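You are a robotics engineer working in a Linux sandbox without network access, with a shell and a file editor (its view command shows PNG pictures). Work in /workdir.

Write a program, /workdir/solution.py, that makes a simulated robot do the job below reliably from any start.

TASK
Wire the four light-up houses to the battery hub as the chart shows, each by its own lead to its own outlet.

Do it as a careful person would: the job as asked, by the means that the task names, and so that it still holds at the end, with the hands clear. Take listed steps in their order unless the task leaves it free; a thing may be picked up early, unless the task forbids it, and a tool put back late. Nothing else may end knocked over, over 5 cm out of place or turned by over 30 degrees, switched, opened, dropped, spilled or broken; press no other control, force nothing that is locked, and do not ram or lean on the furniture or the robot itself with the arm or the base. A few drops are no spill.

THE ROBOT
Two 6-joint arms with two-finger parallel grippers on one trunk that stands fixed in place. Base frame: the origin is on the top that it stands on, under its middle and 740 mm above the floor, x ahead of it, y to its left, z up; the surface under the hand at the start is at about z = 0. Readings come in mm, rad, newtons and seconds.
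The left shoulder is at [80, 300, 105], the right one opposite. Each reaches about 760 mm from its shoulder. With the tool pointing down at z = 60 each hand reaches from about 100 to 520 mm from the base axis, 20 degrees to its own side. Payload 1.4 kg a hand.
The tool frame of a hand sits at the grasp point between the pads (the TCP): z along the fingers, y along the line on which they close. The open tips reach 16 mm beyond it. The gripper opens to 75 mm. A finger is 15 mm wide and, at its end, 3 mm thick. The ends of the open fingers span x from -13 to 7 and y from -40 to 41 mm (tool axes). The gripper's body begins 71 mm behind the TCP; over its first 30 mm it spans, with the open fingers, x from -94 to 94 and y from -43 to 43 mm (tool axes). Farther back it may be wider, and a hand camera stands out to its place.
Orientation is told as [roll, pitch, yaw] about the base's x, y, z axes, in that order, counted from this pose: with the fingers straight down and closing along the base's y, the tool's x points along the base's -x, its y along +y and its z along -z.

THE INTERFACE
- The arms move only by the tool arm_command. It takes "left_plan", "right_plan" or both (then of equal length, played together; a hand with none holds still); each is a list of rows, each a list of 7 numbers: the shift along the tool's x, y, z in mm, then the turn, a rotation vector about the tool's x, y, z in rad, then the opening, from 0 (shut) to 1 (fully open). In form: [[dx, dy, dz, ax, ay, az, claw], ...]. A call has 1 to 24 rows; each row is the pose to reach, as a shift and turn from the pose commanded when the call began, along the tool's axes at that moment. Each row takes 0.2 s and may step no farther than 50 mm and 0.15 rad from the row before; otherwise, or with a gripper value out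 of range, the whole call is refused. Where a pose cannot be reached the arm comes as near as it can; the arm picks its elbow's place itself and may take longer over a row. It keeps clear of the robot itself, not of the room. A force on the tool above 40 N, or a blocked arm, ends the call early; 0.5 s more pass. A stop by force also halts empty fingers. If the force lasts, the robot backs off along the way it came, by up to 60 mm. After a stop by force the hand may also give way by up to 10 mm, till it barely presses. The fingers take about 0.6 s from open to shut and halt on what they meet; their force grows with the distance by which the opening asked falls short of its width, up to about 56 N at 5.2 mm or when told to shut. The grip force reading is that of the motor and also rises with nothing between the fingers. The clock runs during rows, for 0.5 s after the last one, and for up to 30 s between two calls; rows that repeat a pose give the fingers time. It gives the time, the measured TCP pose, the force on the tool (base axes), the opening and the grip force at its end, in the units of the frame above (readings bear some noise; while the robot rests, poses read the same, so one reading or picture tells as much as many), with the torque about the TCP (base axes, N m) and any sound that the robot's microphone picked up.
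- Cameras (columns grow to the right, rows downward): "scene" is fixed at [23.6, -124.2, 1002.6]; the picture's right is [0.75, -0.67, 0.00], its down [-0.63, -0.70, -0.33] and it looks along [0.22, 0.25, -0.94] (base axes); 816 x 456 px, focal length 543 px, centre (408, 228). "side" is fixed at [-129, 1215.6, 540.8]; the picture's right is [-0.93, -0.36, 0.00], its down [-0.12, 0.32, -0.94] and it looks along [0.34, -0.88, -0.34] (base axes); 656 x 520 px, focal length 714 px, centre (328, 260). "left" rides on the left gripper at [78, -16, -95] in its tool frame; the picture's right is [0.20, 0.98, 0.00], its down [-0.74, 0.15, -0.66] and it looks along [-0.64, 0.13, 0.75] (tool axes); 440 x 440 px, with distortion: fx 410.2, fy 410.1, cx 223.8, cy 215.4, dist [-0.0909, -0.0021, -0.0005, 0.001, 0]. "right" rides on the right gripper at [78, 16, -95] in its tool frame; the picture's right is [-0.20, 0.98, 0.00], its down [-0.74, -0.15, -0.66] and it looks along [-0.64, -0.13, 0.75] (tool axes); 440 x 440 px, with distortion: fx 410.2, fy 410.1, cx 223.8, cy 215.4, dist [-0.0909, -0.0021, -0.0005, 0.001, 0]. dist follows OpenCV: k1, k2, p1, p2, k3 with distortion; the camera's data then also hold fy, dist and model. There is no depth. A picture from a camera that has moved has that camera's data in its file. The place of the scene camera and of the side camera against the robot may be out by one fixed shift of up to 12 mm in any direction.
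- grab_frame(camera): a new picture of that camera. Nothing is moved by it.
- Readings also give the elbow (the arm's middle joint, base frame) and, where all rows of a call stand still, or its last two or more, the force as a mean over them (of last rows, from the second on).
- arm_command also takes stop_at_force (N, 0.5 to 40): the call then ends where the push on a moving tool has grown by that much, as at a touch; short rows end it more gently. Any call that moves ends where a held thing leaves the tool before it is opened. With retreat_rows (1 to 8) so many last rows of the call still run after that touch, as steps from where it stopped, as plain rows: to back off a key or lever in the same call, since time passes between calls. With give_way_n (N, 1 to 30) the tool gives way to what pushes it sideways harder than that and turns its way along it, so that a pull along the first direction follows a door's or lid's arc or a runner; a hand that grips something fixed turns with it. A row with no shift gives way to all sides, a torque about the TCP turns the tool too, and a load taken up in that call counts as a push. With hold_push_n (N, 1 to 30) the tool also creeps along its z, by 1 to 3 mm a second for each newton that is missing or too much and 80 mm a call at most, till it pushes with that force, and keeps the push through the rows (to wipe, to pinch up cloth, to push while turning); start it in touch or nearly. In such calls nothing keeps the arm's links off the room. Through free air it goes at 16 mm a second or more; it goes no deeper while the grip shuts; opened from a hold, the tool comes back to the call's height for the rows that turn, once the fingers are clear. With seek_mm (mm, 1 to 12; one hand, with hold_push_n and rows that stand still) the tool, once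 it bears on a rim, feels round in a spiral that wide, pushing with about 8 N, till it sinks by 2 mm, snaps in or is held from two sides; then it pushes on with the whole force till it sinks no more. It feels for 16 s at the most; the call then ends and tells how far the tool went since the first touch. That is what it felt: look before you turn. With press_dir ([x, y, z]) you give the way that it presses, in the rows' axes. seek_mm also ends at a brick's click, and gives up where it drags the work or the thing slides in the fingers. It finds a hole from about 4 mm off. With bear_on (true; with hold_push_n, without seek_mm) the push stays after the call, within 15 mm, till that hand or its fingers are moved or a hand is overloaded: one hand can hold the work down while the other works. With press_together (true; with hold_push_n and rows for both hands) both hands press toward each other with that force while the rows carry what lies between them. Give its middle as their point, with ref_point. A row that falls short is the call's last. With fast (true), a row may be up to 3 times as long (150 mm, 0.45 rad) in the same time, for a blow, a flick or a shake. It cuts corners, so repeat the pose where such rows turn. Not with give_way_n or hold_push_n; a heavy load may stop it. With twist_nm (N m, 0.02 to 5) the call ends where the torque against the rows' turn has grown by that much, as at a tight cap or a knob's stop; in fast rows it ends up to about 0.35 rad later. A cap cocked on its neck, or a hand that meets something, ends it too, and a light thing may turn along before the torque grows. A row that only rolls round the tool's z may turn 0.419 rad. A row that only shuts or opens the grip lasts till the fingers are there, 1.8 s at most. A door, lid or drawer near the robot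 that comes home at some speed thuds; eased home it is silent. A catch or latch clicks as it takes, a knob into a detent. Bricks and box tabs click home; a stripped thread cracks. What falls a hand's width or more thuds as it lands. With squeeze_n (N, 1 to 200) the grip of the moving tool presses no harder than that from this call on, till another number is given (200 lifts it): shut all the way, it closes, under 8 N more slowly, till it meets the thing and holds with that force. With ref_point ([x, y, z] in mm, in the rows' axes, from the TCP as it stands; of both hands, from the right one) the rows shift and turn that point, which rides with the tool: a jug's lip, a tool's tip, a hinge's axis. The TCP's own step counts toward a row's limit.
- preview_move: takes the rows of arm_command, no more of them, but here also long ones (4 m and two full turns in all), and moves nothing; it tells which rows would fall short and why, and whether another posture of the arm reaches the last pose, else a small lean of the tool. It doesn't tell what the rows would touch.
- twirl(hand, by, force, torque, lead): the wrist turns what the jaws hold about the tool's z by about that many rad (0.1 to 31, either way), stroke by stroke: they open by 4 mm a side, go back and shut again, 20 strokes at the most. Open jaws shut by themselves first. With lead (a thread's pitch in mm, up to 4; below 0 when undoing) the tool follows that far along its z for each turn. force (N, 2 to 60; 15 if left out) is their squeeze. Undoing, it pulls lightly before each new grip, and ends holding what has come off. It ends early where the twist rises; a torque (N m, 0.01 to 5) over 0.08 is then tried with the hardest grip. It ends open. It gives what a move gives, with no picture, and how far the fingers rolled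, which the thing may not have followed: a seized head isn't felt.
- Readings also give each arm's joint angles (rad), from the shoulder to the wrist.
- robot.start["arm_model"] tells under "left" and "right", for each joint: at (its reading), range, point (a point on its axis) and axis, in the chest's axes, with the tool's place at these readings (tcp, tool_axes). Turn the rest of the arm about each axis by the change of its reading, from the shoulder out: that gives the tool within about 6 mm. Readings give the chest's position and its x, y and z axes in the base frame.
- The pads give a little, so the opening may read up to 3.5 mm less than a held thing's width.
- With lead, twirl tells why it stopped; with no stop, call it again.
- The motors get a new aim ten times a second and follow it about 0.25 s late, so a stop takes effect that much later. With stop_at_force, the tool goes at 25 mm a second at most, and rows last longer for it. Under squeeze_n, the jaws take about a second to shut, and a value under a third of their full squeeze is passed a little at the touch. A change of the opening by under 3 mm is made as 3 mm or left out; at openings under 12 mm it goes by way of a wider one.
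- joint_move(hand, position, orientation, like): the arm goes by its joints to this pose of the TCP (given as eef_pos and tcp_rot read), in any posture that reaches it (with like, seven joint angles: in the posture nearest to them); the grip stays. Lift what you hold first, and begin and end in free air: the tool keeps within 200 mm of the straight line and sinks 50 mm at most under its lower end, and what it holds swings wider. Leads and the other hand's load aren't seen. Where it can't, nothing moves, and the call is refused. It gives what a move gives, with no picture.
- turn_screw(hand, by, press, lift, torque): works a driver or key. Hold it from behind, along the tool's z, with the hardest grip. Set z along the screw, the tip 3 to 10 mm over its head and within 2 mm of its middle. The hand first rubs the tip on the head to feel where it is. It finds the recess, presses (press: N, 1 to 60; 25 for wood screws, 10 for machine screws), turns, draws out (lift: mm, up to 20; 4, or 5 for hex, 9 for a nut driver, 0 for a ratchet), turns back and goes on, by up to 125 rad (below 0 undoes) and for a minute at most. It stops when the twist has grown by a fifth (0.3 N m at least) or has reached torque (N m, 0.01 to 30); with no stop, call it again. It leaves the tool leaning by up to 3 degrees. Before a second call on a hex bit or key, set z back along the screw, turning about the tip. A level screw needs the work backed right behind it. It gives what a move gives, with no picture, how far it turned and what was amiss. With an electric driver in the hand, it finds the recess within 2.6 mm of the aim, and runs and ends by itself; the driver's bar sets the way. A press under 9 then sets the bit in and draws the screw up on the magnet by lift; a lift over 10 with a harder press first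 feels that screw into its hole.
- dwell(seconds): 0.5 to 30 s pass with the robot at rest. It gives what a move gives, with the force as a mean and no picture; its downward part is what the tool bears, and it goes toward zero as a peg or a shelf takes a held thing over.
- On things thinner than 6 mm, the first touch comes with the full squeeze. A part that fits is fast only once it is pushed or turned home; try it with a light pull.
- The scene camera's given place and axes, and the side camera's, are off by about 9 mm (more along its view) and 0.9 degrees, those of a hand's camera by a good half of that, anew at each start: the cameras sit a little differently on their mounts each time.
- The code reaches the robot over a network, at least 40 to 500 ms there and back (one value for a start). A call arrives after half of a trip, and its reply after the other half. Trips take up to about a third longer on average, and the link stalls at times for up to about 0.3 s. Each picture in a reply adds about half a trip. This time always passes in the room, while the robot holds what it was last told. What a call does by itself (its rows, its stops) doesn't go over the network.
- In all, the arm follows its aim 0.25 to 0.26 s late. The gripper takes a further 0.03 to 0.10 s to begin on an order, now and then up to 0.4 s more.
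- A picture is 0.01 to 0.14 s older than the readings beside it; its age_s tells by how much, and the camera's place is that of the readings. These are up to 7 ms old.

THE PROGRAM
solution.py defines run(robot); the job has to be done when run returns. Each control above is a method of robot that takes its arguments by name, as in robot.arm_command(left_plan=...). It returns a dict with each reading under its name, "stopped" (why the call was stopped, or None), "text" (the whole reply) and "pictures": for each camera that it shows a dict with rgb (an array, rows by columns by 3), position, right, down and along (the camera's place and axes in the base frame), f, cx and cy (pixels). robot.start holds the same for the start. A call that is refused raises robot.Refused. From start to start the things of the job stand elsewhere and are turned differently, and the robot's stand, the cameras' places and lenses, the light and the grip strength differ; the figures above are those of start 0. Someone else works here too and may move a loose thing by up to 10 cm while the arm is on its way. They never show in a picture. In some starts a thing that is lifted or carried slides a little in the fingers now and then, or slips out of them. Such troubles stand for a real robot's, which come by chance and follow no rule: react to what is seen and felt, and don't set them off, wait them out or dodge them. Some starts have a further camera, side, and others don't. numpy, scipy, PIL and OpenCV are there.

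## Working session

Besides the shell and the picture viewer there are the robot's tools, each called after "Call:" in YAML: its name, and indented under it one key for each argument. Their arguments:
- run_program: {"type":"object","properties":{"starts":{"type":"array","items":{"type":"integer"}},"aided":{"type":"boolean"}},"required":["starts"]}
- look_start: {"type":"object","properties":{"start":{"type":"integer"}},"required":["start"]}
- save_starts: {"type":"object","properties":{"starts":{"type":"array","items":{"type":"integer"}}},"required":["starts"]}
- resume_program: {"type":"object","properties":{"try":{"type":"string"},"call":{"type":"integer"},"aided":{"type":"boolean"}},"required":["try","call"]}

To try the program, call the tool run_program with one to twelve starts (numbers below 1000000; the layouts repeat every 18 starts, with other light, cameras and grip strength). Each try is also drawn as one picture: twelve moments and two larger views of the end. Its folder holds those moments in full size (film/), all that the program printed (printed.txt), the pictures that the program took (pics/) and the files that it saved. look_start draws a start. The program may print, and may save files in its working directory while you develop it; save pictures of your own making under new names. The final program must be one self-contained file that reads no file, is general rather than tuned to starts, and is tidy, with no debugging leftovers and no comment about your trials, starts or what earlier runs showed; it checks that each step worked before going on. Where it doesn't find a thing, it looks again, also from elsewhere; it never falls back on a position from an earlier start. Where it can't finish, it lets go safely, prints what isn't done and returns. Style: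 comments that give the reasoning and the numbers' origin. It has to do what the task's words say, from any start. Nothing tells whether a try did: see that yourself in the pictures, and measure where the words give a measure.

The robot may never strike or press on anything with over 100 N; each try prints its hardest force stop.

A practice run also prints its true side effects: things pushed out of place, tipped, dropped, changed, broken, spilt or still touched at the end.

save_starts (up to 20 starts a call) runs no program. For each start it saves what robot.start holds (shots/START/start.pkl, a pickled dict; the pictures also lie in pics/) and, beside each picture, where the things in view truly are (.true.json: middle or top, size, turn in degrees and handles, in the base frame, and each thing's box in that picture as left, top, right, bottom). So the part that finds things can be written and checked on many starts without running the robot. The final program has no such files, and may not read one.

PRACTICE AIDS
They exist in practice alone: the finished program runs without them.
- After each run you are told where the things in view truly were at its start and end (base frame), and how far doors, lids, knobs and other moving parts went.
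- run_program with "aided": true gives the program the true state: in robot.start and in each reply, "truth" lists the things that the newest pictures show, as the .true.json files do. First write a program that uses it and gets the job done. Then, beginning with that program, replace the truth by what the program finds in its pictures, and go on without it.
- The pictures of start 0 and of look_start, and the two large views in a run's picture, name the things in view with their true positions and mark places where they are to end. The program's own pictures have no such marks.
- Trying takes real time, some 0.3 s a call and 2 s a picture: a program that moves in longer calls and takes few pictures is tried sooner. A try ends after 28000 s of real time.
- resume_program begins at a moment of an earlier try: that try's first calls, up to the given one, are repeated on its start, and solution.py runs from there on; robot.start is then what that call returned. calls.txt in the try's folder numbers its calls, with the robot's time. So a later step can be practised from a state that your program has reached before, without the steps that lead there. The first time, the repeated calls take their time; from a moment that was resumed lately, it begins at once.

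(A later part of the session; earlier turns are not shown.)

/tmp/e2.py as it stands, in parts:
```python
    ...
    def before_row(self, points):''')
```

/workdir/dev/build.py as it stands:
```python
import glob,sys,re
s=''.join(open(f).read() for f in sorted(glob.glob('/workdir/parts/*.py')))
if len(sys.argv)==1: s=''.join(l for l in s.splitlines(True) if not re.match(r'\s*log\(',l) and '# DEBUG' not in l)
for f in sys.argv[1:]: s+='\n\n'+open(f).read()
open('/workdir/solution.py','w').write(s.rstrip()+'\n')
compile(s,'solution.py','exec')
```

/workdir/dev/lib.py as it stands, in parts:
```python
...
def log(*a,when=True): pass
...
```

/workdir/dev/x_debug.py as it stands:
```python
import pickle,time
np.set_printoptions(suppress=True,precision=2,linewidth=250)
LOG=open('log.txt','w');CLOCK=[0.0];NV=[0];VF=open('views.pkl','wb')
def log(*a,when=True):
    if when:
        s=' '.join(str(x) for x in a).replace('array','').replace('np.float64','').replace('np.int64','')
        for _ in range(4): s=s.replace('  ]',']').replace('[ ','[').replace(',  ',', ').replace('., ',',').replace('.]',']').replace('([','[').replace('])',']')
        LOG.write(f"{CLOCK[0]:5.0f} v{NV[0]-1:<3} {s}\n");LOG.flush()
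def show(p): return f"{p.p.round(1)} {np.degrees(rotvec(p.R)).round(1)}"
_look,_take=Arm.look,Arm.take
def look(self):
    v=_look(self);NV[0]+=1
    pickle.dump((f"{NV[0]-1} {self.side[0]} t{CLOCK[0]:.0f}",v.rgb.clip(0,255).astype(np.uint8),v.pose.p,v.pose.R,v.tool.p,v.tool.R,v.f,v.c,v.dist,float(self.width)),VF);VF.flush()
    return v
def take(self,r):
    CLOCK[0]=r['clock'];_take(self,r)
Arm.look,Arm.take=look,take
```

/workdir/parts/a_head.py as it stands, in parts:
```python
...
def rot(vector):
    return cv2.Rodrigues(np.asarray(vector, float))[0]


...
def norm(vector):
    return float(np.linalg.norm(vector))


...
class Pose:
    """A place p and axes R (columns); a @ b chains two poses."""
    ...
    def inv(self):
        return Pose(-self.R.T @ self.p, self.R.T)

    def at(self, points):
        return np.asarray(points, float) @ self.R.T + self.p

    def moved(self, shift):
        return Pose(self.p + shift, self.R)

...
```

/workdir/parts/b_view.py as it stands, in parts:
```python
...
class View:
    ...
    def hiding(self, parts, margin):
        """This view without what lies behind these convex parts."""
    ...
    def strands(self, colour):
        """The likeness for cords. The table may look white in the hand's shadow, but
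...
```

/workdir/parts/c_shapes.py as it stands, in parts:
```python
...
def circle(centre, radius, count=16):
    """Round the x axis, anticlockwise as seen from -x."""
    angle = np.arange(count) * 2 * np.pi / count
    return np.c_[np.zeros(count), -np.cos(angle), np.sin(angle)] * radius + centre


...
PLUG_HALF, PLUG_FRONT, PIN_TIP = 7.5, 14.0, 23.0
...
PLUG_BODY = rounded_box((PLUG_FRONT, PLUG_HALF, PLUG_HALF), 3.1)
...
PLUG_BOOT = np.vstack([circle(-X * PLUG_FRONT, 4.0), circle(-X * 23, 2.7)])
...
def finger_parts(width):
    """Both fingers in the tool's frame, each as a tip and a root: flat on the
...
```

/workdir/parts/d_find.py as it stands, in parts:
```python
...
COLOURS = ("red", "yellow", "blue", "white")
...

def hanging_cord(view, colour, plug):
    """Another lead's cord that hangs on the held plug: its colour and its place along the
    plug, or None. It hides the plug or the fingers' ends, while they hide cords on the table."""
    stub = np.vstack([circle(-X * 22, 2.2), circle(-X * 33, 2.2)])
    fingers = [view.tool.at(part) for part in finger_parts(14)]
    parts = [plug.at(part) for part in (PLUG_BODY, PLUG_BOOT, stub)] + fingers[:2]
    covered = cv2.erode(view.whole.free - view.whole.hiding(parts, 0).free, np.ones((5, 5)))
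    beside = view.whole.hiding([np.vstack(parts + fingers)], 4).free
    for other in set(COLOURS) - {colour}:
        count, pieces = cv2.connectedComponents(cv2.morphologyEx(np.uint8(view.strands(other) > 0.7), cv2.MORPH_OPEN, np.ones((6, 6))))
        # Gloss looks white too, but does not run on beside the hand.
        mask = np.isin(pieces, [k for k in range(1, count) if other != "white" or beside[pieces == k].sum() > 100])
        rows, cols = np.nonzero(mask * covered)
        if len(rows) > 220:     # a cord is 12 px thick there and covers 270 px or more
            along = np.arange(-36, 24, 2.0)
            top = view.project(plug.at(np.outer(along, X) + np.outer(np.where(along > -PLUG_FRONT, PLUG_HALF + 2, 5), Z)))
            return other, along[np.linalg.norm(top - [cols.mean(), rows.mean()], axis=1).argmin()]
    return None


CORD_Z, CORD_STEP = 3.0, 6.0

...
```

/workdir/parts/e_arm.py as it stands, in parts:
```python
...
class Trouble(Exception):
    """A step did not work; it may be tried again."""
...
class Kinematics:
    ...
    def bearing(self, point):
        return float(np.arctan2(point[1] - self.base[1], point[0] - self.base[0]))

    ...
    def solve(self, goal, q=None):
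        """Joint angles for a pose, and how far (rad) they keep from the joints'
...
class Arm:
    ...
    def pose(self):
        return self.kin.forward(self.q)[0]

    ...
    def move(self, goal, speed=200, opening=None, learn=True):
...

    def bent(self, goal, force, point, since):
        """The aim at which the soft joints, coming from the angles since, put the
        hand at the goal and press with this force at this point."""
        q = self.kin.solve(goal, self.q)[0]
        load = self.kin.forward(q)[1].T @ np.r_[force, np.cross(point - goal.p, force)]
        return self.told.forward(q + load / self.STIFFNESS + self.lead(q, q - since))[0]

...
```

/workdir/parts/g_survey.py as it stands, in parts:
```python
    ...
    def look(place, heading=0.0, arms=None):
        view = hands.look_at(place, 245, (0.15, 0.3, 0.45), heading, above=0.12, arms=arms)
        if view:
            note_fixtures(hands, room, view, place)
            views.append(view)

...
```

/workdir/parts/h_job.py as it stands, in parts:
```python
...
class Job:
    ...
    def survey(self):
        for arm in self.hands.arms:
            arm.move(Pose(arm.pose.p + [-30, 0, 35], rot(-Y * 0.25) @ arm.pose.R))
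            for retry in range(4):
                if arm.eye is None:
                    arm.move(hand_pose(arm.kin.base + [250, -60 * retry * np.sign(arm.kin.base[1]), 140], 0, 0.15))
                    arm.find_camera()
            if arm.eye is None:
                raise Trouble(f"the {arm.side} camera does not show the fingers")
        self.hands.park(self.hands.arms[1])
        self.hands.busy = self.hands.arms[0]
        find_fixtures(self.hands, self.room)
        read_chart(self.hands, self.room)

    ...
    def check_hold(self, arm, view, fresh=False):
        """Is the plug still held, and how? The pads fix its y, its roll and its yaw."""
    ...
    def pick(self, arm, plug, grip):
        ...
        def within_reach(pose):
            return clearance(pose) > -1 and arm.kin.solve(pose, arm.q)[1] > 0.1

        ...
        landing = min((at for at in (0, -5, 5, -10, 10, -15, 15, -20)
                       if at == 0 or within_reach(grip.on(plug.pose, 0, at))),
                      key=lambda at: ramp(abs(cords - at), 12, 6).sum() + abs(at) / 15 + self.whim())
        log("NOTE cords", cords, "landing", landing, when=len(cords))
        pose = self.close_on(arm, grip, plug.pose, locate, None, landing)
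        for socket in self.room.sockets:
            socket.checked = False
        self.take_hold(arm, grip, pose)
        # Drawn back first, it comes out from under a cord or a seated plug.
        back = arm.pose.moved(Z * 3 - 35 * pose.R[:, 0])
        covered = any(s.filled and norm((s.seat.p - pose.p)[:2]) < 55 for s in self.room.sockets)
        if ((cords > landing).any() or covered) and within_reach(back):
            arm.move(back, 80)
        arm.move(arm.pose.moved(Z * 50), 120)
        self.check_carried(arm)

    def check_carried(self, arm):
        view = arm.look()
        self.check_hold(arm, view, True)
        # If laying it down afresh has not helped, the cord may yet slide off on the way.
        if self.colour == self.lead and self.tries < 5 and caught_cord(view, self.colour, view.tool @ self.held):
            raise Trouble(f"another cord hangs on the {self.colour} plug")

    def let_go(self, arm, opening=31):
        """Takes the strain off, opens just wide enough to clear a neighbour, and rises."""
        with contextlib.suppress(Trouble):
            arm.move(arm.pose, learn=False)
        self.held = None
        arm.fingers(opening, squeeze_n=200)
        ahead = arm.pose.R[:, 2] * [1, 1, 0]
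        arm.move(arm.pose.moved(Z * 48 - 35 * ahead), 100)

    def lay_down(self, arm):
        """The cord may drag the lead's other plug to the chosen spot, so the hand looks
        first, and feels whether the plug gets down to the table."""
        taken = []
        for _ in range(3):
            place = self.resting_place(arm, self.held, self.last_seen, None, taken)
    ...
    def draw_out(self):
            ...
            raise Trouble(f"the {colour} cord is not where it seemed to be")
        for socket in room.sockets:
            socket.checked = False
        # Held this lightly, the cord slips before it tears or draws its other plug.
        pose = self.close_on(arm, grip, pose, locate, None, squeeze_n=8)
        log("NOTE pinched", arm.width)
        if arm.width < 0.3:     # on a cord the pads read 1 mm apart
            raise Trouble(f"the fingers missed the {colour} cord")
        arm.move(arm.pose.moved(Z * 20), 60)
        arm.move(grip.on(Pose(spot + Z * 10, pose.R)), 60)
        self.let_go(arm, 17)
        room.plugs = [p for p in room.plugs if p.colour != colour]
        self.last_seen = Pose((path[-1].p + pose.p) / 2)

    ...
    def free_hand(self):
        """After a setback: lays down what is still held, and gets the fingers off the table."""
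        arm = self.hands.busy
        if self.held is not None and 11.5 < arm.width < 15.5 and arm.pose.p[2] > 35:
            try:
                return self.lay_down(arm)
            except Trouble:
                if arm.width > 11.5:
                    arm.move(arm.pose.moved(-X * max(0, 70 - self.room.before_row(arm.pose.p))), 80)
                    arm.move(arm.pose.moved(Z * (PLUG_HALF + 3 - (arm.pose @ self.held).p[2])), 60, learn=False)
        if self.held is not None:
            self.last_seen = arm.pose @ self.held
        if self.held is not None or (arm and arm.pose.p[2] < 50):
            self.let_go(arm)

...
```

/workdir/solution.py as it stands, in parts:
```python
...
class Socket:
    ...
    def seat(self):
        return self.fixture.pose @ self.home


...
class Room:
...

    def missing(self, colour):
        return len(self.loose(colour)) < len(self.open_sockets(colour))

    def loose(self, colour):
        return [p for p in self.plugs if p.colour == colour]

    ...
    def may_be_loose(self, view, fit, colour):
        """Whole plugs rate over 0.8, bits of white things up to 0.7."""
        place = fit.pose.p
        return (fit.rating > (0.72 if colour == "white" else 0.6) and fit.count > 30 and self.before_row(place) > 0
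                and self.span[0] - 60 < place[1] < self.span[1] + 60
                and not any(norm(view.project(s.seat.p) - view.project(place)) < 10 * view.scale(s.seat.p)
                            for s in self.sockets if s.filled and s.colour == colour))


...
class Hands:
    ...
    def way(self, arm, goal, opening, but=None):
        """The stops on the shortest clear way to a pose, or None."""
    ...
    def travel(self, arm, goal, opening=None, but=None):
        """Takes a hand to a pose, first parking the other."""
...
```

View /workdir/dev/t.png

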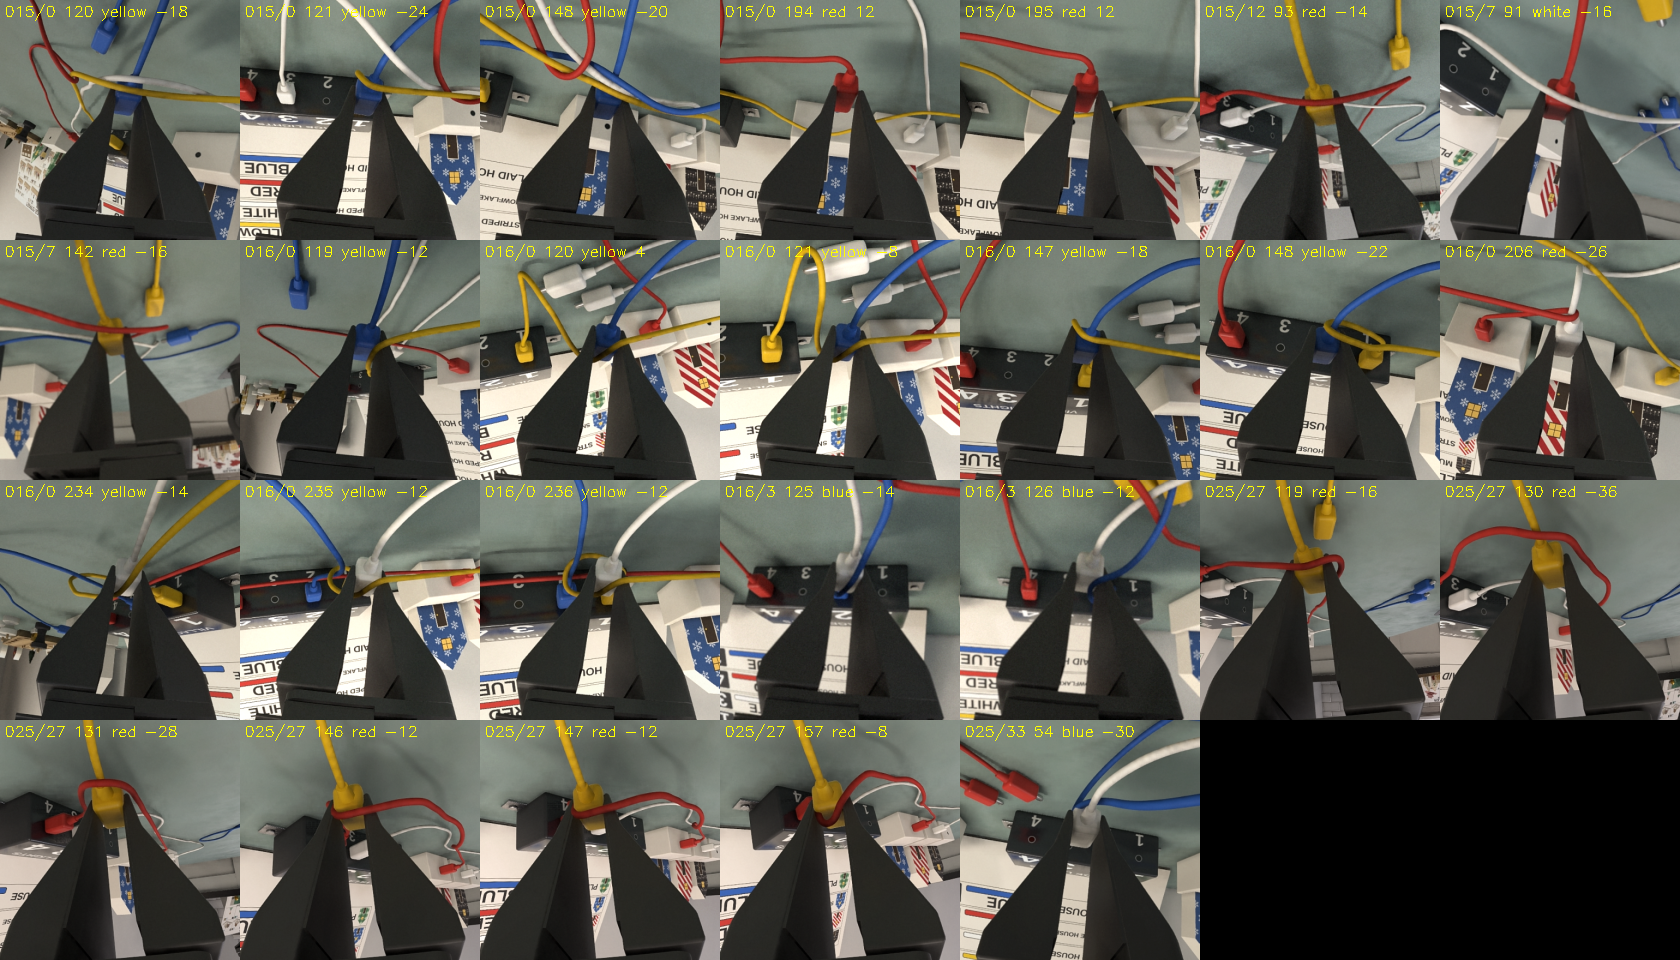

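```bash
cd /workdir && python3 - <<'E'
import sys;sys.path.insert(0,'/workdir/dev');from ed import ed
ed('d',('def hanging_cord','CORD_Z, CORD_STEP'),'''def hanging_cords(view, colour, plug):
    """The other leads whose cords hang on the held plug. Such a cord hides the plug or
    the fingers' ends, while the cords on the table are hidden by them."""
    stub = np.vstack([circle(-X * 22, 2.2), circle(-X * 33, 2.2)])
    fingers = [view.tool.at(part) for part in finger_parts(14)]
    parts = [plug.at(part) for part in (PLUG_BODY, PLUG_BOOT, stub)] + fingers[:2]
    covered = cv2.erode(view.whole.free - view.whole.hiding(parts, 0).free, np.ones((5, 5)))
    beside = view.whole.hiding([np.vstack(parts + fingers)], 4).free

    def hangs(other):
        mask = cv2.morphologyEx(np.uint8(view.strands(other) > 0.7), cv2.MORPH_OPEN, np.ones((6, 6)))
        if other == "white":        # gloss looks white too, but does not run on beside the hand
            count, pieces = cv2.connectedComponents(mask)
            mask = np.isin(pieces, [k for k in range(1, count) if beside[pieces == k].sum() > 100])
        return (mask * covered).sum() > 220     # a cord is 12 px thick there and covers 270 px or more

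    return {other for other in COLOURS if other != colour and hangs(other)}


''')
ed('f','''        """Whole plugs rate over 0.8, bits of white things up to 0.7."""
        place = fit.pose.p
        return (fit.rating > (0.72 if colour == "white" else 0.6) and fit.count > 30 and self.before_row(place) > 0
''','''        """Whole plugs rate over 0.8, bits of white things up to 0.7. Less will do
        where a plug is known to lie, as a cord may cover some of it."""
        place = fit.pose.p
        known = any(norm(p.pose.p - place) < 10 for p in self.loose(colour))
        return (fit.rating > (0.72 if colour == "white" and not known else 0.6) and fit.count > 30 and self.before_row(place) > 0
''','''    def missing(self, colour):''','''    def anchored(self):
        return {s.colour for s in self.sockets if s.filled}

    def missing(self, colour):''')
ed('e','''    def bent(self, goal''','''    def shift(self, by, speed, learn=True):
        """Moves the hand by so much; where that would stretch the arm too far, it draws in as well."""
        inward = -rot(Z * self.kin.bearing(self.pose.p))[:, 0]
        goals = [self.pose.moved(by + inward * far) for far in (0, 10, 20, 35, 60)]
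        self.move(next((goal for goal in goals if self.kin.solve(goal, self.q)[1] > 0.03), goals[0]), speed, learn=learn)

    def bent(self, goal''')
ed('h',('''        # Drawn back first''','''    def let_go'''),'''        # Drawn back first, it comes out from under a cord or a seated plug.
        low, ahead = arm.pose.moved(Z * 3), pose.R[:, 0] * [1, 1, 0]
        covered = any(s.filled and norm((s.seat.p - pose.p)[:2]) < 55 for s in self.room.sockets)
        if ((cords > landing).any() or covered) and within_reach(low.moved(-35 * ahead)):
            low = low.moved(-35 * ahead)
            arm.move(low, 80)
        arm.shift(Z * 50, 120)
        hanging = self.check_carried(arm)
        if hanging & (set(COLOURS) if self.colour == self.lead else self.room.anchored()):
            # Carried along, that cord would be drawn taut round the fingers. It hangs
            # behind them, so the plug is slid on over the table to leave it there.
            onward = list(itertools.takewhile(within_reach, (low.moved(far * ahead) for far in range(30, 81, 10))))
            log("NOTE hanging", hanging, len(onward))
            if onward:
                arm.move(low, 80, learn=False)
                arm.move(onward[-1], 60, learn=False)
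                arm.shift(Z * 50, 120)
                hanging = self.check_carried(arm)
        # When all else has failed, it may yet slide off on the way.
        if hanging & self.room.anchored() and self.tries < 7:
            raise Trouble(f"another cord hangs on the {self.colour} plug")

    def check_carried(self, arm):
        """Makes sure of the hold, and gives the leads that hang on the plug."""
        view = arm.look()
        self.check_hold(arm, view, True)
        return hanging_cords(view, self.colour, view.tool @ self.held)

''','''        arm.move(arm.pose.moved(Z * 48 - 35 * ahead), 100)
''','''        arm.shift(Z * 48 - 35 * ahead, 100)
''','''            arm.move(Pose(arm.pose.p + [-30, 0, 35], rot(-Y * 0.25) @ arm.pose.R))
''','''            with contextlib.suppress(Trouble):      # clear of the table, and bent enough to go anywhere
                arm.move(Pose(arm.pose.p + [-30, 0, 35], rot(-Y * 0.25) @ arm.pose.R))
''','''        arm.move(arm.pose.moved(Z * 20), 60)
''','''        arm.shift(Z * 20, 60)
''',('''        if self.held is not None and 11.5 < arm.width''','''        if self.held is not None:
            self.last_seen'''),'''        if self.held is not None and 11.5 < arm.width < 15.5 and arm.pose.p[2] > 35:
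            with contextlib.suppress(Trouble):
                if not self.check_carried(arm) & self.room.anchored():
                    return self.lay_down(arm)
            if self.held is not None and arm.width > 11.5:      # then it goes down where it is
                arm.shift(-X * max(0, 70 - self.room.before_row(arm.pose.p)), 80)
                arm.shift(Z * (PLUG_HALF + 3 - (arm.pose @ self.held).p[2]), 60, False)
''')
E
grep -n -A14 'def free_hand' parts/h_job.py; grep -n -B2 -A8 'approach = goal' parts/h_job.py; cat dev/fake.py | head -60
```

```text
479:    def free_hand(self):
480-        """After a setback: lays down what is still held, and gets the fingers off the table."""
481-        arm = self.hands.busy
482-        if self.held is not None and 11.5 < arm.width < 15.5 and arm.pose.p[2] > 35:
483-            with contextlib.suppress(Trouble):
484-                if not self.check_carried(arm) & self.room.anchored():
485-                    return self.lay_down(arm)
486-            if self.held is not None and arm.width > 11.5:      # then it goes down where it is
487-                arm.shift(-X * max(0, 70 - self.room.before_row(arm.pose.p)), 80)
488-                arm.shift(Z * (PLUG_HALF + 3 - (arm.pose @ self.held).p[2]), 60, False)
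489-        if self.held is not None:
490-            self.last_seen = arm.pose @ self.held
491-        if self.held is not None or (arm and arm.pose.p[2] < 50):
492-            self.let_go(arm)
493-
391-
392-        fixture, aside = socket.fixture.pose, np.zeros(3)
393:        approach = goal(90, Z * 25)
394-        self.hands.travel(arm, approach)
395-        if norm(arm.pose.p - approach.p) > 25:      # friction leaves it 10 mm off
396-            raise Trouble(f"a cord holds the {socket.colour} plug back")
397-        self.check_carried(arm)
398-        for attempt in range(6):
399-            if self.hands.clearance(arm, 14, socket)(socket.seat @ self.held.inv()) < -3:
400-                raise Trouble(f"the {socket.colour} plug sits askew in the fingers")
401-            for step, (gap, up) in enumerate([(40, 12)] * (attempt == 0) + [(18, 0)] + [(5, 0)] * 6):
exec(open('/workdir/dev/lib.py').read())
exec(open('/workdir/dev/layouts.py').read().split('\n',1)[1].split("if __name__")[0])
class FakeRobot:
    def __init__(s,n): s.start=pickle.load(open(f'/workdir/shots/{n}/start.pkl','rb'))
HUBY={0:100,2:50,11:50,14:290}
def fake_job(n):
    job=Job(FakeRobot(n));room=job.room;hy=HUBY.get(n,0)
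    room.hub=Fixture(hub_shape);room.hub.pose=Pose([425,hy,0])
    for c,dy,num in (('red',200,4),('white',300,3),('yellow',400,1),('blue',-210,2)):
        h=Fixture(house_shape);h.pose=Pose([425,hy+dy,0]);room.houses.append(h)
        room.sockets+=[Socket(f'outlet {num}',room.hub,outlet(num),c),Socket('its house',h,Z*SOCKET_Z,c)]
    room.span=(hy-325,hy+515)
    T=layout(n)
    for t in T:
        if t['name'].endswith('plug'):
            c=t['name'].split()[0];L=[l for l in T if l['name']==c+' lead']
            if not L: continue
            K=np.array(L[0]['corners']);p=np.array(t['centre']);k=K[np.linalg.norm(K-p,axis=1).argmin()];d=p-k
            if norm(d)>30: d=p-np.array(L[0]['centre'])
            if all(norm(q.pose.p-p)>5 for q in room.plugs): room.plugs.append(Plug(c,level([p[0],p[1],7.5],np.arctan2(d[1],d[0]))))
    for l in T:
        if l['name'].endswith('lead'):
            K=np.array(l['corners']);pts=strung(np.vstack([K,K[:1]]),3)
            room.cords[l['name'].split()[0]][np.linalg.norm(room.cells[:,None,:2]-pts[:,:2],axis=2).min(axis=1)<4]=1
    return job
```

```bash
cd /workdir && python3 - <<'E'
import sys;sys.path.insert(0,'/workdir/dev');from ed import ed
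ed('h',('''        if self.held is not None and 11.5 < arm.width''','''        if self.held is not None:
            self.last_seen'''),'''        if self.held is not None and 11.5 < arm.width < 15.5 and arm.pose.p[2] > 35:
            if self.room.before_row(arm.pose.p) < 60:       # the pin may stick in a socket
                arm.shift(-X * (70 - self.room.before_row(arm.pose.p)), 80)
            with contextlib.suppress(Trouble):
                if not self.check_carried(arm) & self.room.anchored():
                    return self.lay_down(arm)
            if self.held is not None and arm.width > 11.5:      # then it goes down where it is
                arm.shift(Z * (PLUG_HALF + 3 - (arm.pose @ self.held).p[2]), 60, False)
''')
E
cat > dev/x_inject.py <<'E'
# fault injection
COUNT=dict(plug=0,push=0,tip=0,lay=0)
_plug_in,_push_home,_pin_tip,_press,_lay=Job.plug_in,Job.push_home,Job.pin_tip,Job.press,Job.lay_down
def drop(arm):
    log('NOTE INJECT drop at',arm.pose.p.round());arm.fingers(30);arm.fingers(0)
def plug_in(self,arm,socket):
    COUNT['plug']+=1;COUNT['tip']=0
    if COUNT['plug']==2:
        end=socket.fixture.pose@socket.home@Pose(-X*99+Z*45)@self.held.inv()
        try: self.hands.travel(arm,end);drop(arm)
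        except Trouble as t: log('NOTE inject failed',t)
    return _plug_in(self,arm,socket)
def pin_tip(self,arm,socket,fixture):
    COUNT['tip']+=1
    if COUNT['plug']==4 and COUNT['tip']==2:
        log('NOTE INJECT slide');self.held=self.held@Pose([3,0,-2],rot(Y*.12))
    if COUNT['plug']==7 and COUNT['tip']==2: drop(arm)
    return _pin_tip(self,arm,socket,fixture)
def push_home(self,arm,socket,fixture,since):
    COUNT['push']+=1
    if COUNT['push'] in (3,7):
        log('NOTE INJECT no push');Job.press=lambda *a:None
    try: return _push_home(self,arm,socket,fixture,since)
    finally: Job.press=_press
Job.plug_in,Job.push_home,Job.pin_tip=plug_in,push_home,pin_tip
E
python3 dev/build.py dev/x_debug.py dev/x_inject.py
```

```text
(no output)
```

Call:
run_program:
  starts: [1,5,16,17,14,27]

```text
start 1: the program ran to its end; ended at 891 s after 569 calls; force stops 0; side effects: none; picture: runs/026_start1/film.png
truly, at the start (base frame, mm): yellow lead middle [330.0, -153.0, 3.0]; yellow plug middle [220.0, -53.0, 8.0], turned -140.0 degrees; yellow plug middle [265.0, -42.0, 8.0], turned -96.0 degrees; white lead middle [382.0, 233.0, 2.0]; white plug middle [316.0, 113.0, 8.0], turned -127.0 degrees; white plug middle [360.0, 99.0, 8.0], turned -140.0 degrees; red lead middle [363.0, -141.0, 4.0]; red plug middle [357.0, 6.0, 8.0], turned -167.0 degrees; red plug middle [396.0, -14.0, 8.0], turned -171.0 degrees; blue lead middle [212.0, 220.0, 2.0]; blue plug middle [153.0, 85.0, 8.0], turned -108.0 degrees; blue plug middle [200.0, 89.0, 8.0], turned -111.0 degrees; tall turned pedestal middle [405.0, -355.0, 36.0], turned 0.0 degrees; lamp post middle [490.0, -348.0, 41.0], turned 0.0 degrees; short turned pedestal middle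 [330.0, -365.0, 26.0], turned 0.0 degrees; gold deer middle [410.0, -442.0, 28.0], turned -95.0 degrees
truly, at the end (base frame, mm): yellow lead middle [318.0, 205.0, 10.0]; yellow plug middle [411.0, 400.0, 32.0], turned 63.0 degrees; yellow plug middle [411.0, 60.0, 32.0], turned -38.0 degrees; white lead middle [368.0, 175.0, 9.0]; white plug middle [411.0, 300.0, 32.0], turned -109.0 degrees; white plug middle [411.0, -20.0, 32.0], turned 90.0 degrees; red lead middle [324.0, 85.0, 10.0]; red plug middle [411.0, -60.0, 32.0], turned -76.0 degrees; red plug middle [411.0, 200.0, 32.0], turned 60.0 degrees; blue lead middle [286.0, -84.0, 11.0]; blue plug middle [411.0, -210.0, 32.0], turned 113.0 degrees; blue plug middle [411.0, 20.0, 32.0], turned -90.0 degrees; checked village house middle [250.0, -532.0, 53.0], turned -91.0 degrees; gingham village house middle [322.0, -532.0, 53.0], turned -94.0 degrees; snow roof middle [252.0, -395.0, 24.0], turned -87.0 degrees; short turned pedestal middle [330.0, -442.0, 26.0], turned 0.0 degrees
blue lead: outlet 2 to the house at y = -201
red lead: outlet 4 to the house at y = 208
white lead: outlet 3 to the house at y = 309
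yellow lead: outlet 1 to the house at y = 410
setback: the white plug is not held well: the fingers are 0.0 mm apart
setback: the yellow plug is not home in outlet 1
setback: the red plug is no longer where it was
setback: the red plug is not held well: the fingers are 0.0 mm apart
setback: the red plug is not home in outlet 4
setback: the blue plug is no longer where it was
setback: the blue plug is no longer where it was
all eight plugs are home

start 5: the program ran to its end; ended at 832 s after 598 calls; force stops 0; side effects: none; picture: runs/026_start5/film.png
truly, at the start (base frame, mm): yellow lead middle [283.0, -59.0, 2.0]; yellow plug middle [321.0, 83.0, 8.0], turned -117.0 degrees; yellow plug middle [355.0, 51.0, 8.0], turned -95.0 degrees; white lead middle [350.0, 310.0, 2.0]; white plug middle [308.0, 169.0, 8.0], turned -112.0 degrees; white plug middle [354.0, 178.0, 8.0], turned -95.0 degrees; red lead middle [348.0, -256.0, 2.0]; red plug middle [335.0, -119.0, 8.0], turned -96.0 degrees; red plug middle [381.0, -130.0, 8.0], turned -89.0 degrees; blue lead middle [236.0, 222.0, 2.0]; blue plug middle [151.0, 101.0, 8.0], turned -120.0 degrees; blue plug middle [198.0, 96.0, 8.0], turned -123.0 degrees; tall turned pedestal middle [405.0, -355.0, 36.0], turned 0.0 degrees; lamp post middle [490.0, -348.0, 41.0], turned 0.0 degrees; short turned pedestal middle [330.0, -365.0, 26.0], turned 0.0 degrees; gold deer middle [410.0, -442.0, 28.0], turned -95.0 degrees
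truly, at the end (base frame, mm): yellow lead middle [349.0, 233.0, 23.0]; yellow plug middle [411.0, 60.0, 32.0], turned -67.0 degrees; yellow plug middle [411.0, 400.0, 32.0], turned 69.0 degrees; white lead middle [304.0, 140.0, 9.0]; white plug middle [411.0, -20.0, 32.0], turned -121.0 degrees; white plug middle [411.0, 300.0, 32.0], turned 140.0 degrees; red lead middle [291.0, 73.0, 13.0]; red plug middle [411.0, 200.0, 32.0], turned 38.0 degrees; red plug middle [411.0, -60.0, 32.0], turned -60.0 degrees; blue lead middle [288.0, -79.0, 11.0]; blue plug middle [411.0, -210.0, 32.0], turned 115.0 degrees; blue plug middle [411.0, 20.0, 32.0], turned -146.0 degrees; checked village house middle [250.0, -532.0, 53.0], turned -91.0 degrees; gingham village house middle [322.0, -532.0, 53.0], turned -94.0 degrees; short turned pedestal middle [330.0, -442.0, 26.0], turned 0.0 degrees; gold deer middle [410.0, -442.0, 28.0], turned -95.0 degrees
blue lead: outlet 2 to the house at y = -205
red lead: outlet 4 to the house at y = 204
white lead: outlet 3 to the house at y = 305
yellow lead: outlet 1 to the house at y = 406
setback: the white plug is not held well: the fingers are 0.0 mm apart
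setback: the yellow plug is not home in outlet 1
setback: the yellow plug is no longer where it was
setback: the red plug is not held well: the fingers are 0.0 mm apart
setback: the red plug is not home in its house
setback: the blue plug is no longer where it was
all eight plugs are home

start 16: the program ran to its end; ended at 1134 s after 808 calls; force stops 2, the hardest at 40 N; side effects: none; picture: runs/026_start16/film.png
truly, at the start (base frame, mm): yellow lead middle [290.0, -161.0, 3.0]; yellow plug middle [185.0, -57.0, 8.0], turned -122.0 degrees; yellow plug middle [230.0, -43.0, 8.0], turned -122.0 degrees; white lead middle [302.0, 275.0, 2.0]; white plug middle [316.0, 126.0, 8.0], turned -54.0 degrees; white plug middle [345.0, 163.0, 8.0], turned -63.0 degrees; red lead middle [287.0, -201.0, 4.0]; red plug middle [321.0, -59.0, 8.0], turned -104.0 degrees; red plug middle [358.0, -89.0, 8.0], turned -121.0 degrees; blue lead middle [229.0, 335.0, 2.0]; blue plug middle [213.0, 189.0, 8.0], turned -91.0 degrees; blue plug middle [256.0, 206.0, 8.0], turned -94.0 degrees; tall turned pedestal middle [405.0, -355.0, 36.0], turned 0.0 degrees; lamp post middle [490.0, -348.0, 41.0], turned 0.0 degrees; short turned pedestal middle [330.0, -365.0, 26.0], turned 0.0 degrees; gold deer middle [410.0, -442.0, 28.0], turned -95.0 degrees
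truly, at the end (base frame, mm): yellow lead middle [333.0, 210.0, 10.0]; yellow plug middle [411.0, 399.0, 32.0], turned 78.0 degrees; yellow plug middle [411.0, 61.0, 32.0], turned -91.0 degrees; white lead middle [345.0, 122.0, 18.0]; white plug middle [411.0, -20.0, 32.0], turned 125.0 degrees; white plug middle [411.0, 299.0, 32.0], turned 126.0 degrees; red lead middle [336.0, 123.0, 15.0]; red plug middle [411.0, 201.0, 32.0], turned 86.0 degrees; red plug middle [411.0, -60.0, 32.0], turned 88.0 degrees; blue lead middle [360.0, -19.0, 19.0]; blue plug middle [411.0, 20.0, 32.0], turned 75.0 degrees; blue plug middle [411.0, -209.0, 32.0], turned -92.0 degrees; checked village house middle [250.0, -532.0, 53.0], turned -91.0 degrees; gingham village house middle [322.0, -532.0, 53.0], turned -94.0 degrees; snow roof middle [252.0, -395.0, 24.0], turned -87.0 degrees; short turned pedestal middle [330.0, -442.0, 26.0], turned 0.0 degrees
blue lead: outlet 2 to the house at y = -210
red lead: outlet 4 to the house at y = 200
white lead: outlet 3 to the house at y = 301
yellow lead: outlet 1 to the house at y = 402
setback: the blue plug is no longer where it was
setback: the white plug is no longer where it was
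setback: the white plug is not held well: the fingers are 0.0 mm apart
setback: the yellow plug is not home in outlet 1
setback: the blue plug needs another grip
setback: the blue plug is no longer where it was
setback: the blue plug is not held well: the fingers are 0.0 mm apart
setback: the red plug is no longer where it was
setback: the left arm was held up: stopped in row 8 (left hand): the force on the tool passed its limit at 40 N (the readings are from after the stop); the commanded pose is now the measured one
setback: the red plug is not held well: the fingers are 0.0 mm apart
setback: the red plug is no longer where it was
setback: the fingers do not get down by the red plug
setback: the red plug is no longer where it was
setback: the red plug is not home in outlet 4
setback: the white plug is no longer where it was
setback: the white plug is no longer where it was
setback: a pose is out of reach
setback: the white plug is no longer where it was
all eight plugs are home

start 17: the program ran to its end; ended at 970 s after 600 calls; force stops 1, the hardest at 46 N; side effects: none; picture: runs/026_start17/film.png
truly, at the start (base frame, mm): yellow lead middle [274.0, -184.0, 2.0]; yellow plug middle [203.0, -54.0, 8.0], turned 37.0 degrees; yellow plug middle [250.0, -54.0, 8.0], turned 52.0 degrees; white lead middle [340.0, 306.0, 2.0]; white plug middle [314.0, 161.0, 8.0], turned -106.0 degrees; white plug middle [358.0, 175.0, 8.0], turned -89.0 degrees; red lead middle [248.0, -226.0, 4.0]; red plug middle [308.0, -94.0, 8.0], turned -126.0 degrees; red plug middle [342.0, -129.0, 8.0], turned -139.0 degrees; blue lead middle [266.0, 190.0, 2.0]; blue plug middle [241.0, 49.0, 8.0], turned -110.0 degrees; blue plug middle [287.0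, 56.0, 8.0], turned -114.0 degrees; tall turned pedestal middle [405.0, -355.0, 36.0], turned 0.0 degrees; lamp post middle [490.0, -348.0, 41.0], turned 0.0 degrees; short turned pedestal middle [330.0, -365.0, 26.0], turned 0.0 degrees; gold deer middle [410.0, -442.0, 28.0], turned -95.0 degrees
truly, at the end (base frame, mm): yellow lead middle [308.0, 226.0, 11.0]; yellow plug middle [411.0, 400.0, 32.0], turned 30.0 degrees; yellow plug middle [411.0, 60.0, 32.0], turned 45.0 degrees; white lead middle [303.0, 138.0, 11.0]; white plug middle [411.0, -20.0, 32.0], turned -102.0 degrees; white plug middle [411.0, 300.0, 32.0], turned -149.0 degrees; red lead middle [301.0, 46.0, 16.0]; red plug middle [411.0, 199.0, 32.0], turned 48.0 degrees; red plug middle [409.0, -59.0, 32.0], turned -76.0 degrees; blue lead middle [325.0, -52.0, 12.0]; blue plug middle [411.0, -210.0, 32.0], turned 123.0 degrees; blue plug middle [411.0, 20.0, 32.0], turned -97.0 degrees; checked village house middle [250.0, -532.0, 53.0], turned -91.0 degrees; gingham village house middle [322.0, -532.0, 53.0], turned -94.0 degrees; snow roof middle [252.0, -395.0, 24.0], turned -87.0 degrees; short turned pedestal middle [330.0, -442.0, 26.0], turned 0.0 degrees
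blue lead: outlet 2 to the house at y = -209
red lead: outlet 4 to the house at y = 201
white lead: outlet 3 to the house at y = 302
yellow lead: outlet 1 to the house at y = 403
setback: the white plug is not held well: the fingers are 0.0 mm apart
setback: the yellow plug is not home in outlet 1
setback: the red plug is no longer where it was
setback: the left arm was held up: stopped in row 8 (left hand): the force on the tool passed its limit at 46 N (the readings are from after the stop); the commanded pose is now the measured one
setback: the red plug is not home in its house
setback: the blue plug is no longer where it was
setback: another cord hangs on the blue plug
setback: the blue plug is no longer where it was
all eight plugs are home

start 14: the program ran to its end; ended at 758 s after 587 calls; force stops 0; side effects: none; picture: runs/026_start14/film.png
truly, at the start (base frame, mm): yellow lead middle [181.0, 209.0, 2.0]; yellow plug middle [234.0, 347.0, 8.0], turned -123.0 degrees; yellow plug middle [265.0, 311.0, 8.0], turned -101.0 degrees; white lead middle [374.0, 521.0, 2.0]; white plug middle [317.0, 394.0, 8.0], turned -120.0 degrees; white plug middle [363.0, 386.0, 8.0], turned -126.0 degrees; red lead middle [285.0, 66.0, 2.0]; red plug middle [313.0, 211.0, 8.0], turned -104.0 degrees; red plug middle [349.0, 182.0, 8.0], turned -120.0 degrees; blue lead middle [150.0, 563.0, 2.0]; blue plug middle [190.0, 421.0, 8.0], turned -69.0 degrees; blue plug middle [224.0, 454.0, 8.0], turned -72.0 degrees; gingham village house middle [322.0, -232.0, 53.0], turned -94.0 degrees; street board middle [463.0, -400.0, 16.0], turned -90.0 degrees; checked village house middle [250.0, -232.0, 53.0], turned -91.0 degrees; gold deer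 middle [410.0, -142.0, 28.0], turned -95.0 degrees
truly, at the end (base frame, mm): yellow lead middle [339.0, 489.0, 16.0]; yellow plug middle [411.0, 699.0, 32.0], turned -77.0 degrees; yellow plug middle [411.0, 360.0, 32.0], turned -21.0 degrees; white lead middle [335.0, 440.0, 14.0]; white plug middle [411.0, 600.0, 32.0], turned 173.0 degrees; white plug middle [411.0, 280.0, 32.0], turned 145.0 degrees; red lead middle [378.0, 357.0, 30.0]; red plug middle [411.0, 500.0, 32.0], turned 61.0 degrees; red plug middle [410.0, 240.0, 32.0], turned 71.0 degrees; blue lead middle [301.0, 226.0, 22.0]; blue plug middle [411.0, 320.0, 32.0], turned -174.0 degrees; blue plug middle [411.0, 90.0, 32.0], turned -106.0 degrees; green brush tree middle [250.0, -450.0, 43.0], turned -90.0 degrees; picket fence middle [255.0, -523.0, 19.0], turned -86.0 degrees; green brush tree middle [325.0, -448.0, 43.0], turned -90.0 degrees; picket fence middle [325.0, -518.0, 19.0], turned -93.0 degrees
blue lead: outlet 2 to the house at y = 78
red lead: outlet 4 to the house at y = 491
white lead: outlet 3 to the house at y = 591
yellow lead: outlet 1 to the house at y = 691
setback: the white plug is no longer where it was
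setback: the white plug is not held well: the fingers are 0.0 mm apart
setback: the yellow plug is not home in outlet 1
setback: the yellow plug is no longer where it was
setback: the blue plug is no longer where it was
setback: the red plug is no longer where it was
setback: the red plug is not held well: the fingers are 1.1 mm apart
setback: the red plug is not home in its house
setback: the blue plug is no longer where it was
all eight plugs are home

start 27: the program ran to its end; ended at 1201 s after 784 calls; force stops 1, the hardest at 54 N; side effects: none; picture: runs/026_start27/film.png
truly, at the start (base frame, mm): yellow lead middle [255.0, -240.0, 2.0]; yellow plug middle [245.0, -93.0, 8.0], turned -98.0 degrees; yellow plug middle [288.0, -112.0, 8.0], turned -76.0 degrees; white lead middle [367.0, 199.0, 2.0]; white plug middle [349.0, 53.0, 8.0], turned -102.0 degrees; white plug middle [392.0, 70.0, 8.0], turned -86.0 degrees; red lead middle [332.0, -154.0, 2.0]; red plug middle [260.0, -28.0, 8.0], turned -74.0 degrees; red plug middle [306.0, -24.0, 8.0], turned -73.0 degrees; blue lead middle [262.0, 245.0, 2.0]; blue plug middle [174.0, 127.0, 8.0], turned -121.0 degrees; blue plug middle [220.0, 120.0, 8.0], turned -124.0 degrees; tall turned pedestal middle [405.0, -355.0, 36.0], turned 0.0 degrees; lamp post middle [490.0, -348.0, 41.0], turned 0.0 degrees; short turned pedestal middle [330.0, -365.0, 26.0], turned 0.0 degrees; gold deer middle [410.0, -442.0, 28.0], turned -95.0 degrees
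truly, at the end (base frame, mm): yellow lead middle [336.0, 224.0, 20.0]; yellow plug middle [411.0, 400.0, 32.0], turned -89.0 degrees; yellow plug middle [410.0, 60.0, 32.0], turned 50.0 degrees; white lead middle [370.0, 175.0, 11.0]; white plug middle [411.0, 300.0, 32.0], turned -125.0 degrees; white plug middle [411.0, -20.0, 31.0], turned 159.0 degrees; red lead middle [303.0, 94.0, 15.0]; red plug middle [411.0, -60.0, 33.0], turned -49.0 degrees; red plug middle [411.0, 200.0, 32.0], turned 50.0 degrees; blue lead middle [332.0, -109.0, 10.0]; blue plug middle [411.0, 20.0, 32.0], turned -89.0 degrees; blue plug middle [411.0, -210.0, 32.0], turned 147.0 degrees; checked village house middle [250.0, -532.0, 53.0], turned -91.0 degrees; gingham village house middle [322.0, -532.0, 53.0], turned -94.0 degrees; snow roof middle [252.0, -395.0, 24.0], turned -87.0 degrees; short turned pedestal middle [330.0, -442.0, 26.0], turned 0.0 degrees
blue lead: outlet 2 to the house at y = -214
red lead: outlet 4 to the house at y = 195
white lead: outlet 3 to the house at y = 296
yellow lead: outlet 1 to the house at y = 396
setback: the white plug is not held well: the fingers are 0.0 mm apart
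setback: the red plug is not home in outlet 4
setback: the red plug is no longer where it was
setback: the yellow plug is no longer where it was
setback: the yellow plug is no longer where it was
setback: the left arm was held up: stopped in row 9 (left hand): the force on the tool passed its limit at 54 N (the readings are from after the stop); the commanded pose is now the measured one
setback: the yellow plug is not home in its house
setback: the yellow plug is no longer where it was
setback: the blue plug is no longer where it was
all eight plugs are home
```

```bash
cd /workdir && for s in 16 17 27; do echo "=== $s"; grep -B9 -A3 -e 'passed its limit' runs/026_start$s/log.txt | grep -v -e ' fit ' -e sight| cut -c1-150; done; echo; grep -B6 -A3 'out of reach' runs/026_start16/log.txt | cut -c1-150; grep -h 'inspect red' runs/026_start17/log.txt | cut -c1-150; grep -h 'NOTE hanging' runs/026_*/log.txt
```

```text
=== 16
  512 v131    down 19 0 miss [1.4 -0.4  0.8] [0.9 -0.4  0.3]
  513 v132    down 0 0 miss [3.9 1.6 0.7] [0.6 -1.7 -0.4]
  514 v133    down 0 0 miss [4.4 1.6 0.5] [0.4 -0.6 -0.2]
  516 v134    down 0 0 miss [-0.2  0.1 -0.8] [-0.1 -0.6  0. ]
  519 v135     hold [-6.2 -0.2  1.6] [0.   4.1 -1. ] w 14.4 known 0.24 best 1.0 92
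  521 v136     hold [-5.5 -0.1  1.3] [-0.6  4.2 -1.7] w 14.4 known 0.96 best 0.97 92
  525 v136 SETBACK the left arm was held up: stopped in row 8 (left hand): the force on the tool passed its limit at 40 N (the readings are from after
  525 v137     hold [-6.1 -0.3  1.4] [-1.5  3.7 -1.8] w 14.4 known 0.68 best 0.74 94
  525 v137   lay at [340.  -80.    7.5] -34
  530 v137   travel left 3 legs to [318. -65.  59] miss [12.6 23.1  2.3]
=== 17
  598 v145    down 0 0 miss [-3.3 -1.2 -3.8] [-0.2  1.3 -1.2]
  600 v146    down 0 0 miss [-3.7 -2.1 -3.7] [-0.2  1.1 -0.5]
  602 v147    down 0 0 miss [-3.  -1.4 -3.7] [0.1  1.  -0.7]
  604 v148    down 0 0 miss [-3.  -2.6 -3.3] [-0.1  0.9 -0.1]
  607 v149     hold [-4.  -0.  -2.9] [-0.5  3.4  0.5] w 14.1 known 0.15 best 0.9 99
  609 v150     hold [-2.5 -0.3 -4.3] [-5.9  2.6 -2.4] w 15.0 known 0.52 best 0.9 96
  614 v150 SETBACK the left arm was held up: stopped in row 8 (left hand): the force on the tool passed its limit at 46 N (the readings are from after
  614 v151     hold [-3.9 -0.1 -3. ] [-2.4  1.4 -0.6] w 14.2 known 0.55 best 0.77 99
  614 v151   lay at [240.  -80.    7.5] -34
  620 v151   travel left 3 legs to [216. -64.  64] miss [-35.8   4.   11.9]
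=== 27
  612 v159    down 19 0 miss [9.5 5.1 1.2] [3.1   7.9 -29.7]
  617 v160    down 19 0 miss [-0.6 -0.7 -0.1] [0.5 -5.  -6.4]
  620 v161    down 0 0 miss [7.5  3.5 -1.5] [0.4  -3.6 -13.6]
  622 v162    down 0 0 miss [1.  0.7 0.2] [-0.1 -0.1 -0.7]
  625 v163     hold [-0.5  0.2  1.8] [0.3 -0.8 -0.2] w 14.4 known 0.9 best 0.97 92
  627 v164     hold [-0.2  0.2  1.7] [-0.3 -0.8 -0.2] w 14.4 known 0.99 best 0.99 91
  631 v164 SETBACK the left arm was held up: stopped in row 9 (left hand): the force on the tool passed its limit at 54 N (the readings are from after
  631 v165     hold [0.  0.2 1.7] [1.  -1.5 -0.4] w 14.2 known 0.96 best 0.93 91
  631 v165   lay at [240.  -80.    7.5] -17
  636 v165   travel left 2 legs to [209. -71.  59] miss [-43.2  17.8  -1.2]

  989 v282      cord [364.3 276.    3. ] 64 0.47
  989 v282    down 19 0 miss [-2.   1.4 -0.8] [-0.3 -0.1 -0. ]
  991 v283      cord [366.3 275.    3. ] 53 0.79
  991 v283    down 0 0 miss [0.6 -2.7 -2.1] [-0.7 -0.4 -6.9]
  992 v284      cord [364.3 276.3   3. ] 46 0.87
  992 v284    down 0 0 miss [0.7 -1.5 -3. ] [-0.1 -0.  -7. ]
  992 v284 SETBACK a pose is out of reach
 1003 v284   travel left 2 legs to [282.  83. 130] miss [1.5 1.1 0.3]
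 1003 v285  hunt white [300.   60.    7.5] True
 1005 v285   travel left 1 legs to [222. 143. 130] miss [-0.   0.3 -0.3]
  575 v141   inspect red outlet 4 [-0.7  0.   0.2] [-0.5 -0.5  0.3] support 1.0 99 inside 1.0
  682 v173   inspect red its house [-2.6  0.2 -0.8] [1.3 0.3 1.2] support 0.94 84 inside 1.0
  696 v175   inspect red its house [-2.5  0.1 -0.8] [1.5 0.2 1.3] support 0.94 88 inside 1.0
  699 v176   inspect red its house [-2.6  0.2 -0.7] [0.4 -0.1  0.9] support 1.0 94 inside 1.0
  701 v177   inspect red its house [-2.2  0.3 -0.6] [0.7 -0.3  0.7] support 0.9 94 inside 0.98
  703 v178   inspect red its house [-2.6  0.1 -0.4] [0.9 0.1 1.1] support 0.87 96 inside 0.98
  704 v179   inspect red its house [-2.2  0.2 -0.7] [0.5 0.  0.8] support 0.89 95 inside 0.98
  716 v183   inspect red its house [0.8  0.5 -0.4] [1.4 -0.1 -0.1] support 1.0 90 inside 1.0
  951 v243   inspect red outlet 4 [-1.5  0.6 -0.3] [-2.2 -1.  -1.7] support 0.99 77 inside 1.0
  961 v244   inspect red its house [0.  -0.5 -0.5] [-0.3  0.4  1.8] support 0.98 82 inside 1.0
  558 v129 NOTE hanging {'blue'} 6
  188 v44  NOTE hanging {'blue'} 6
  794 v205 NOTE hanging {'red'} 4
```

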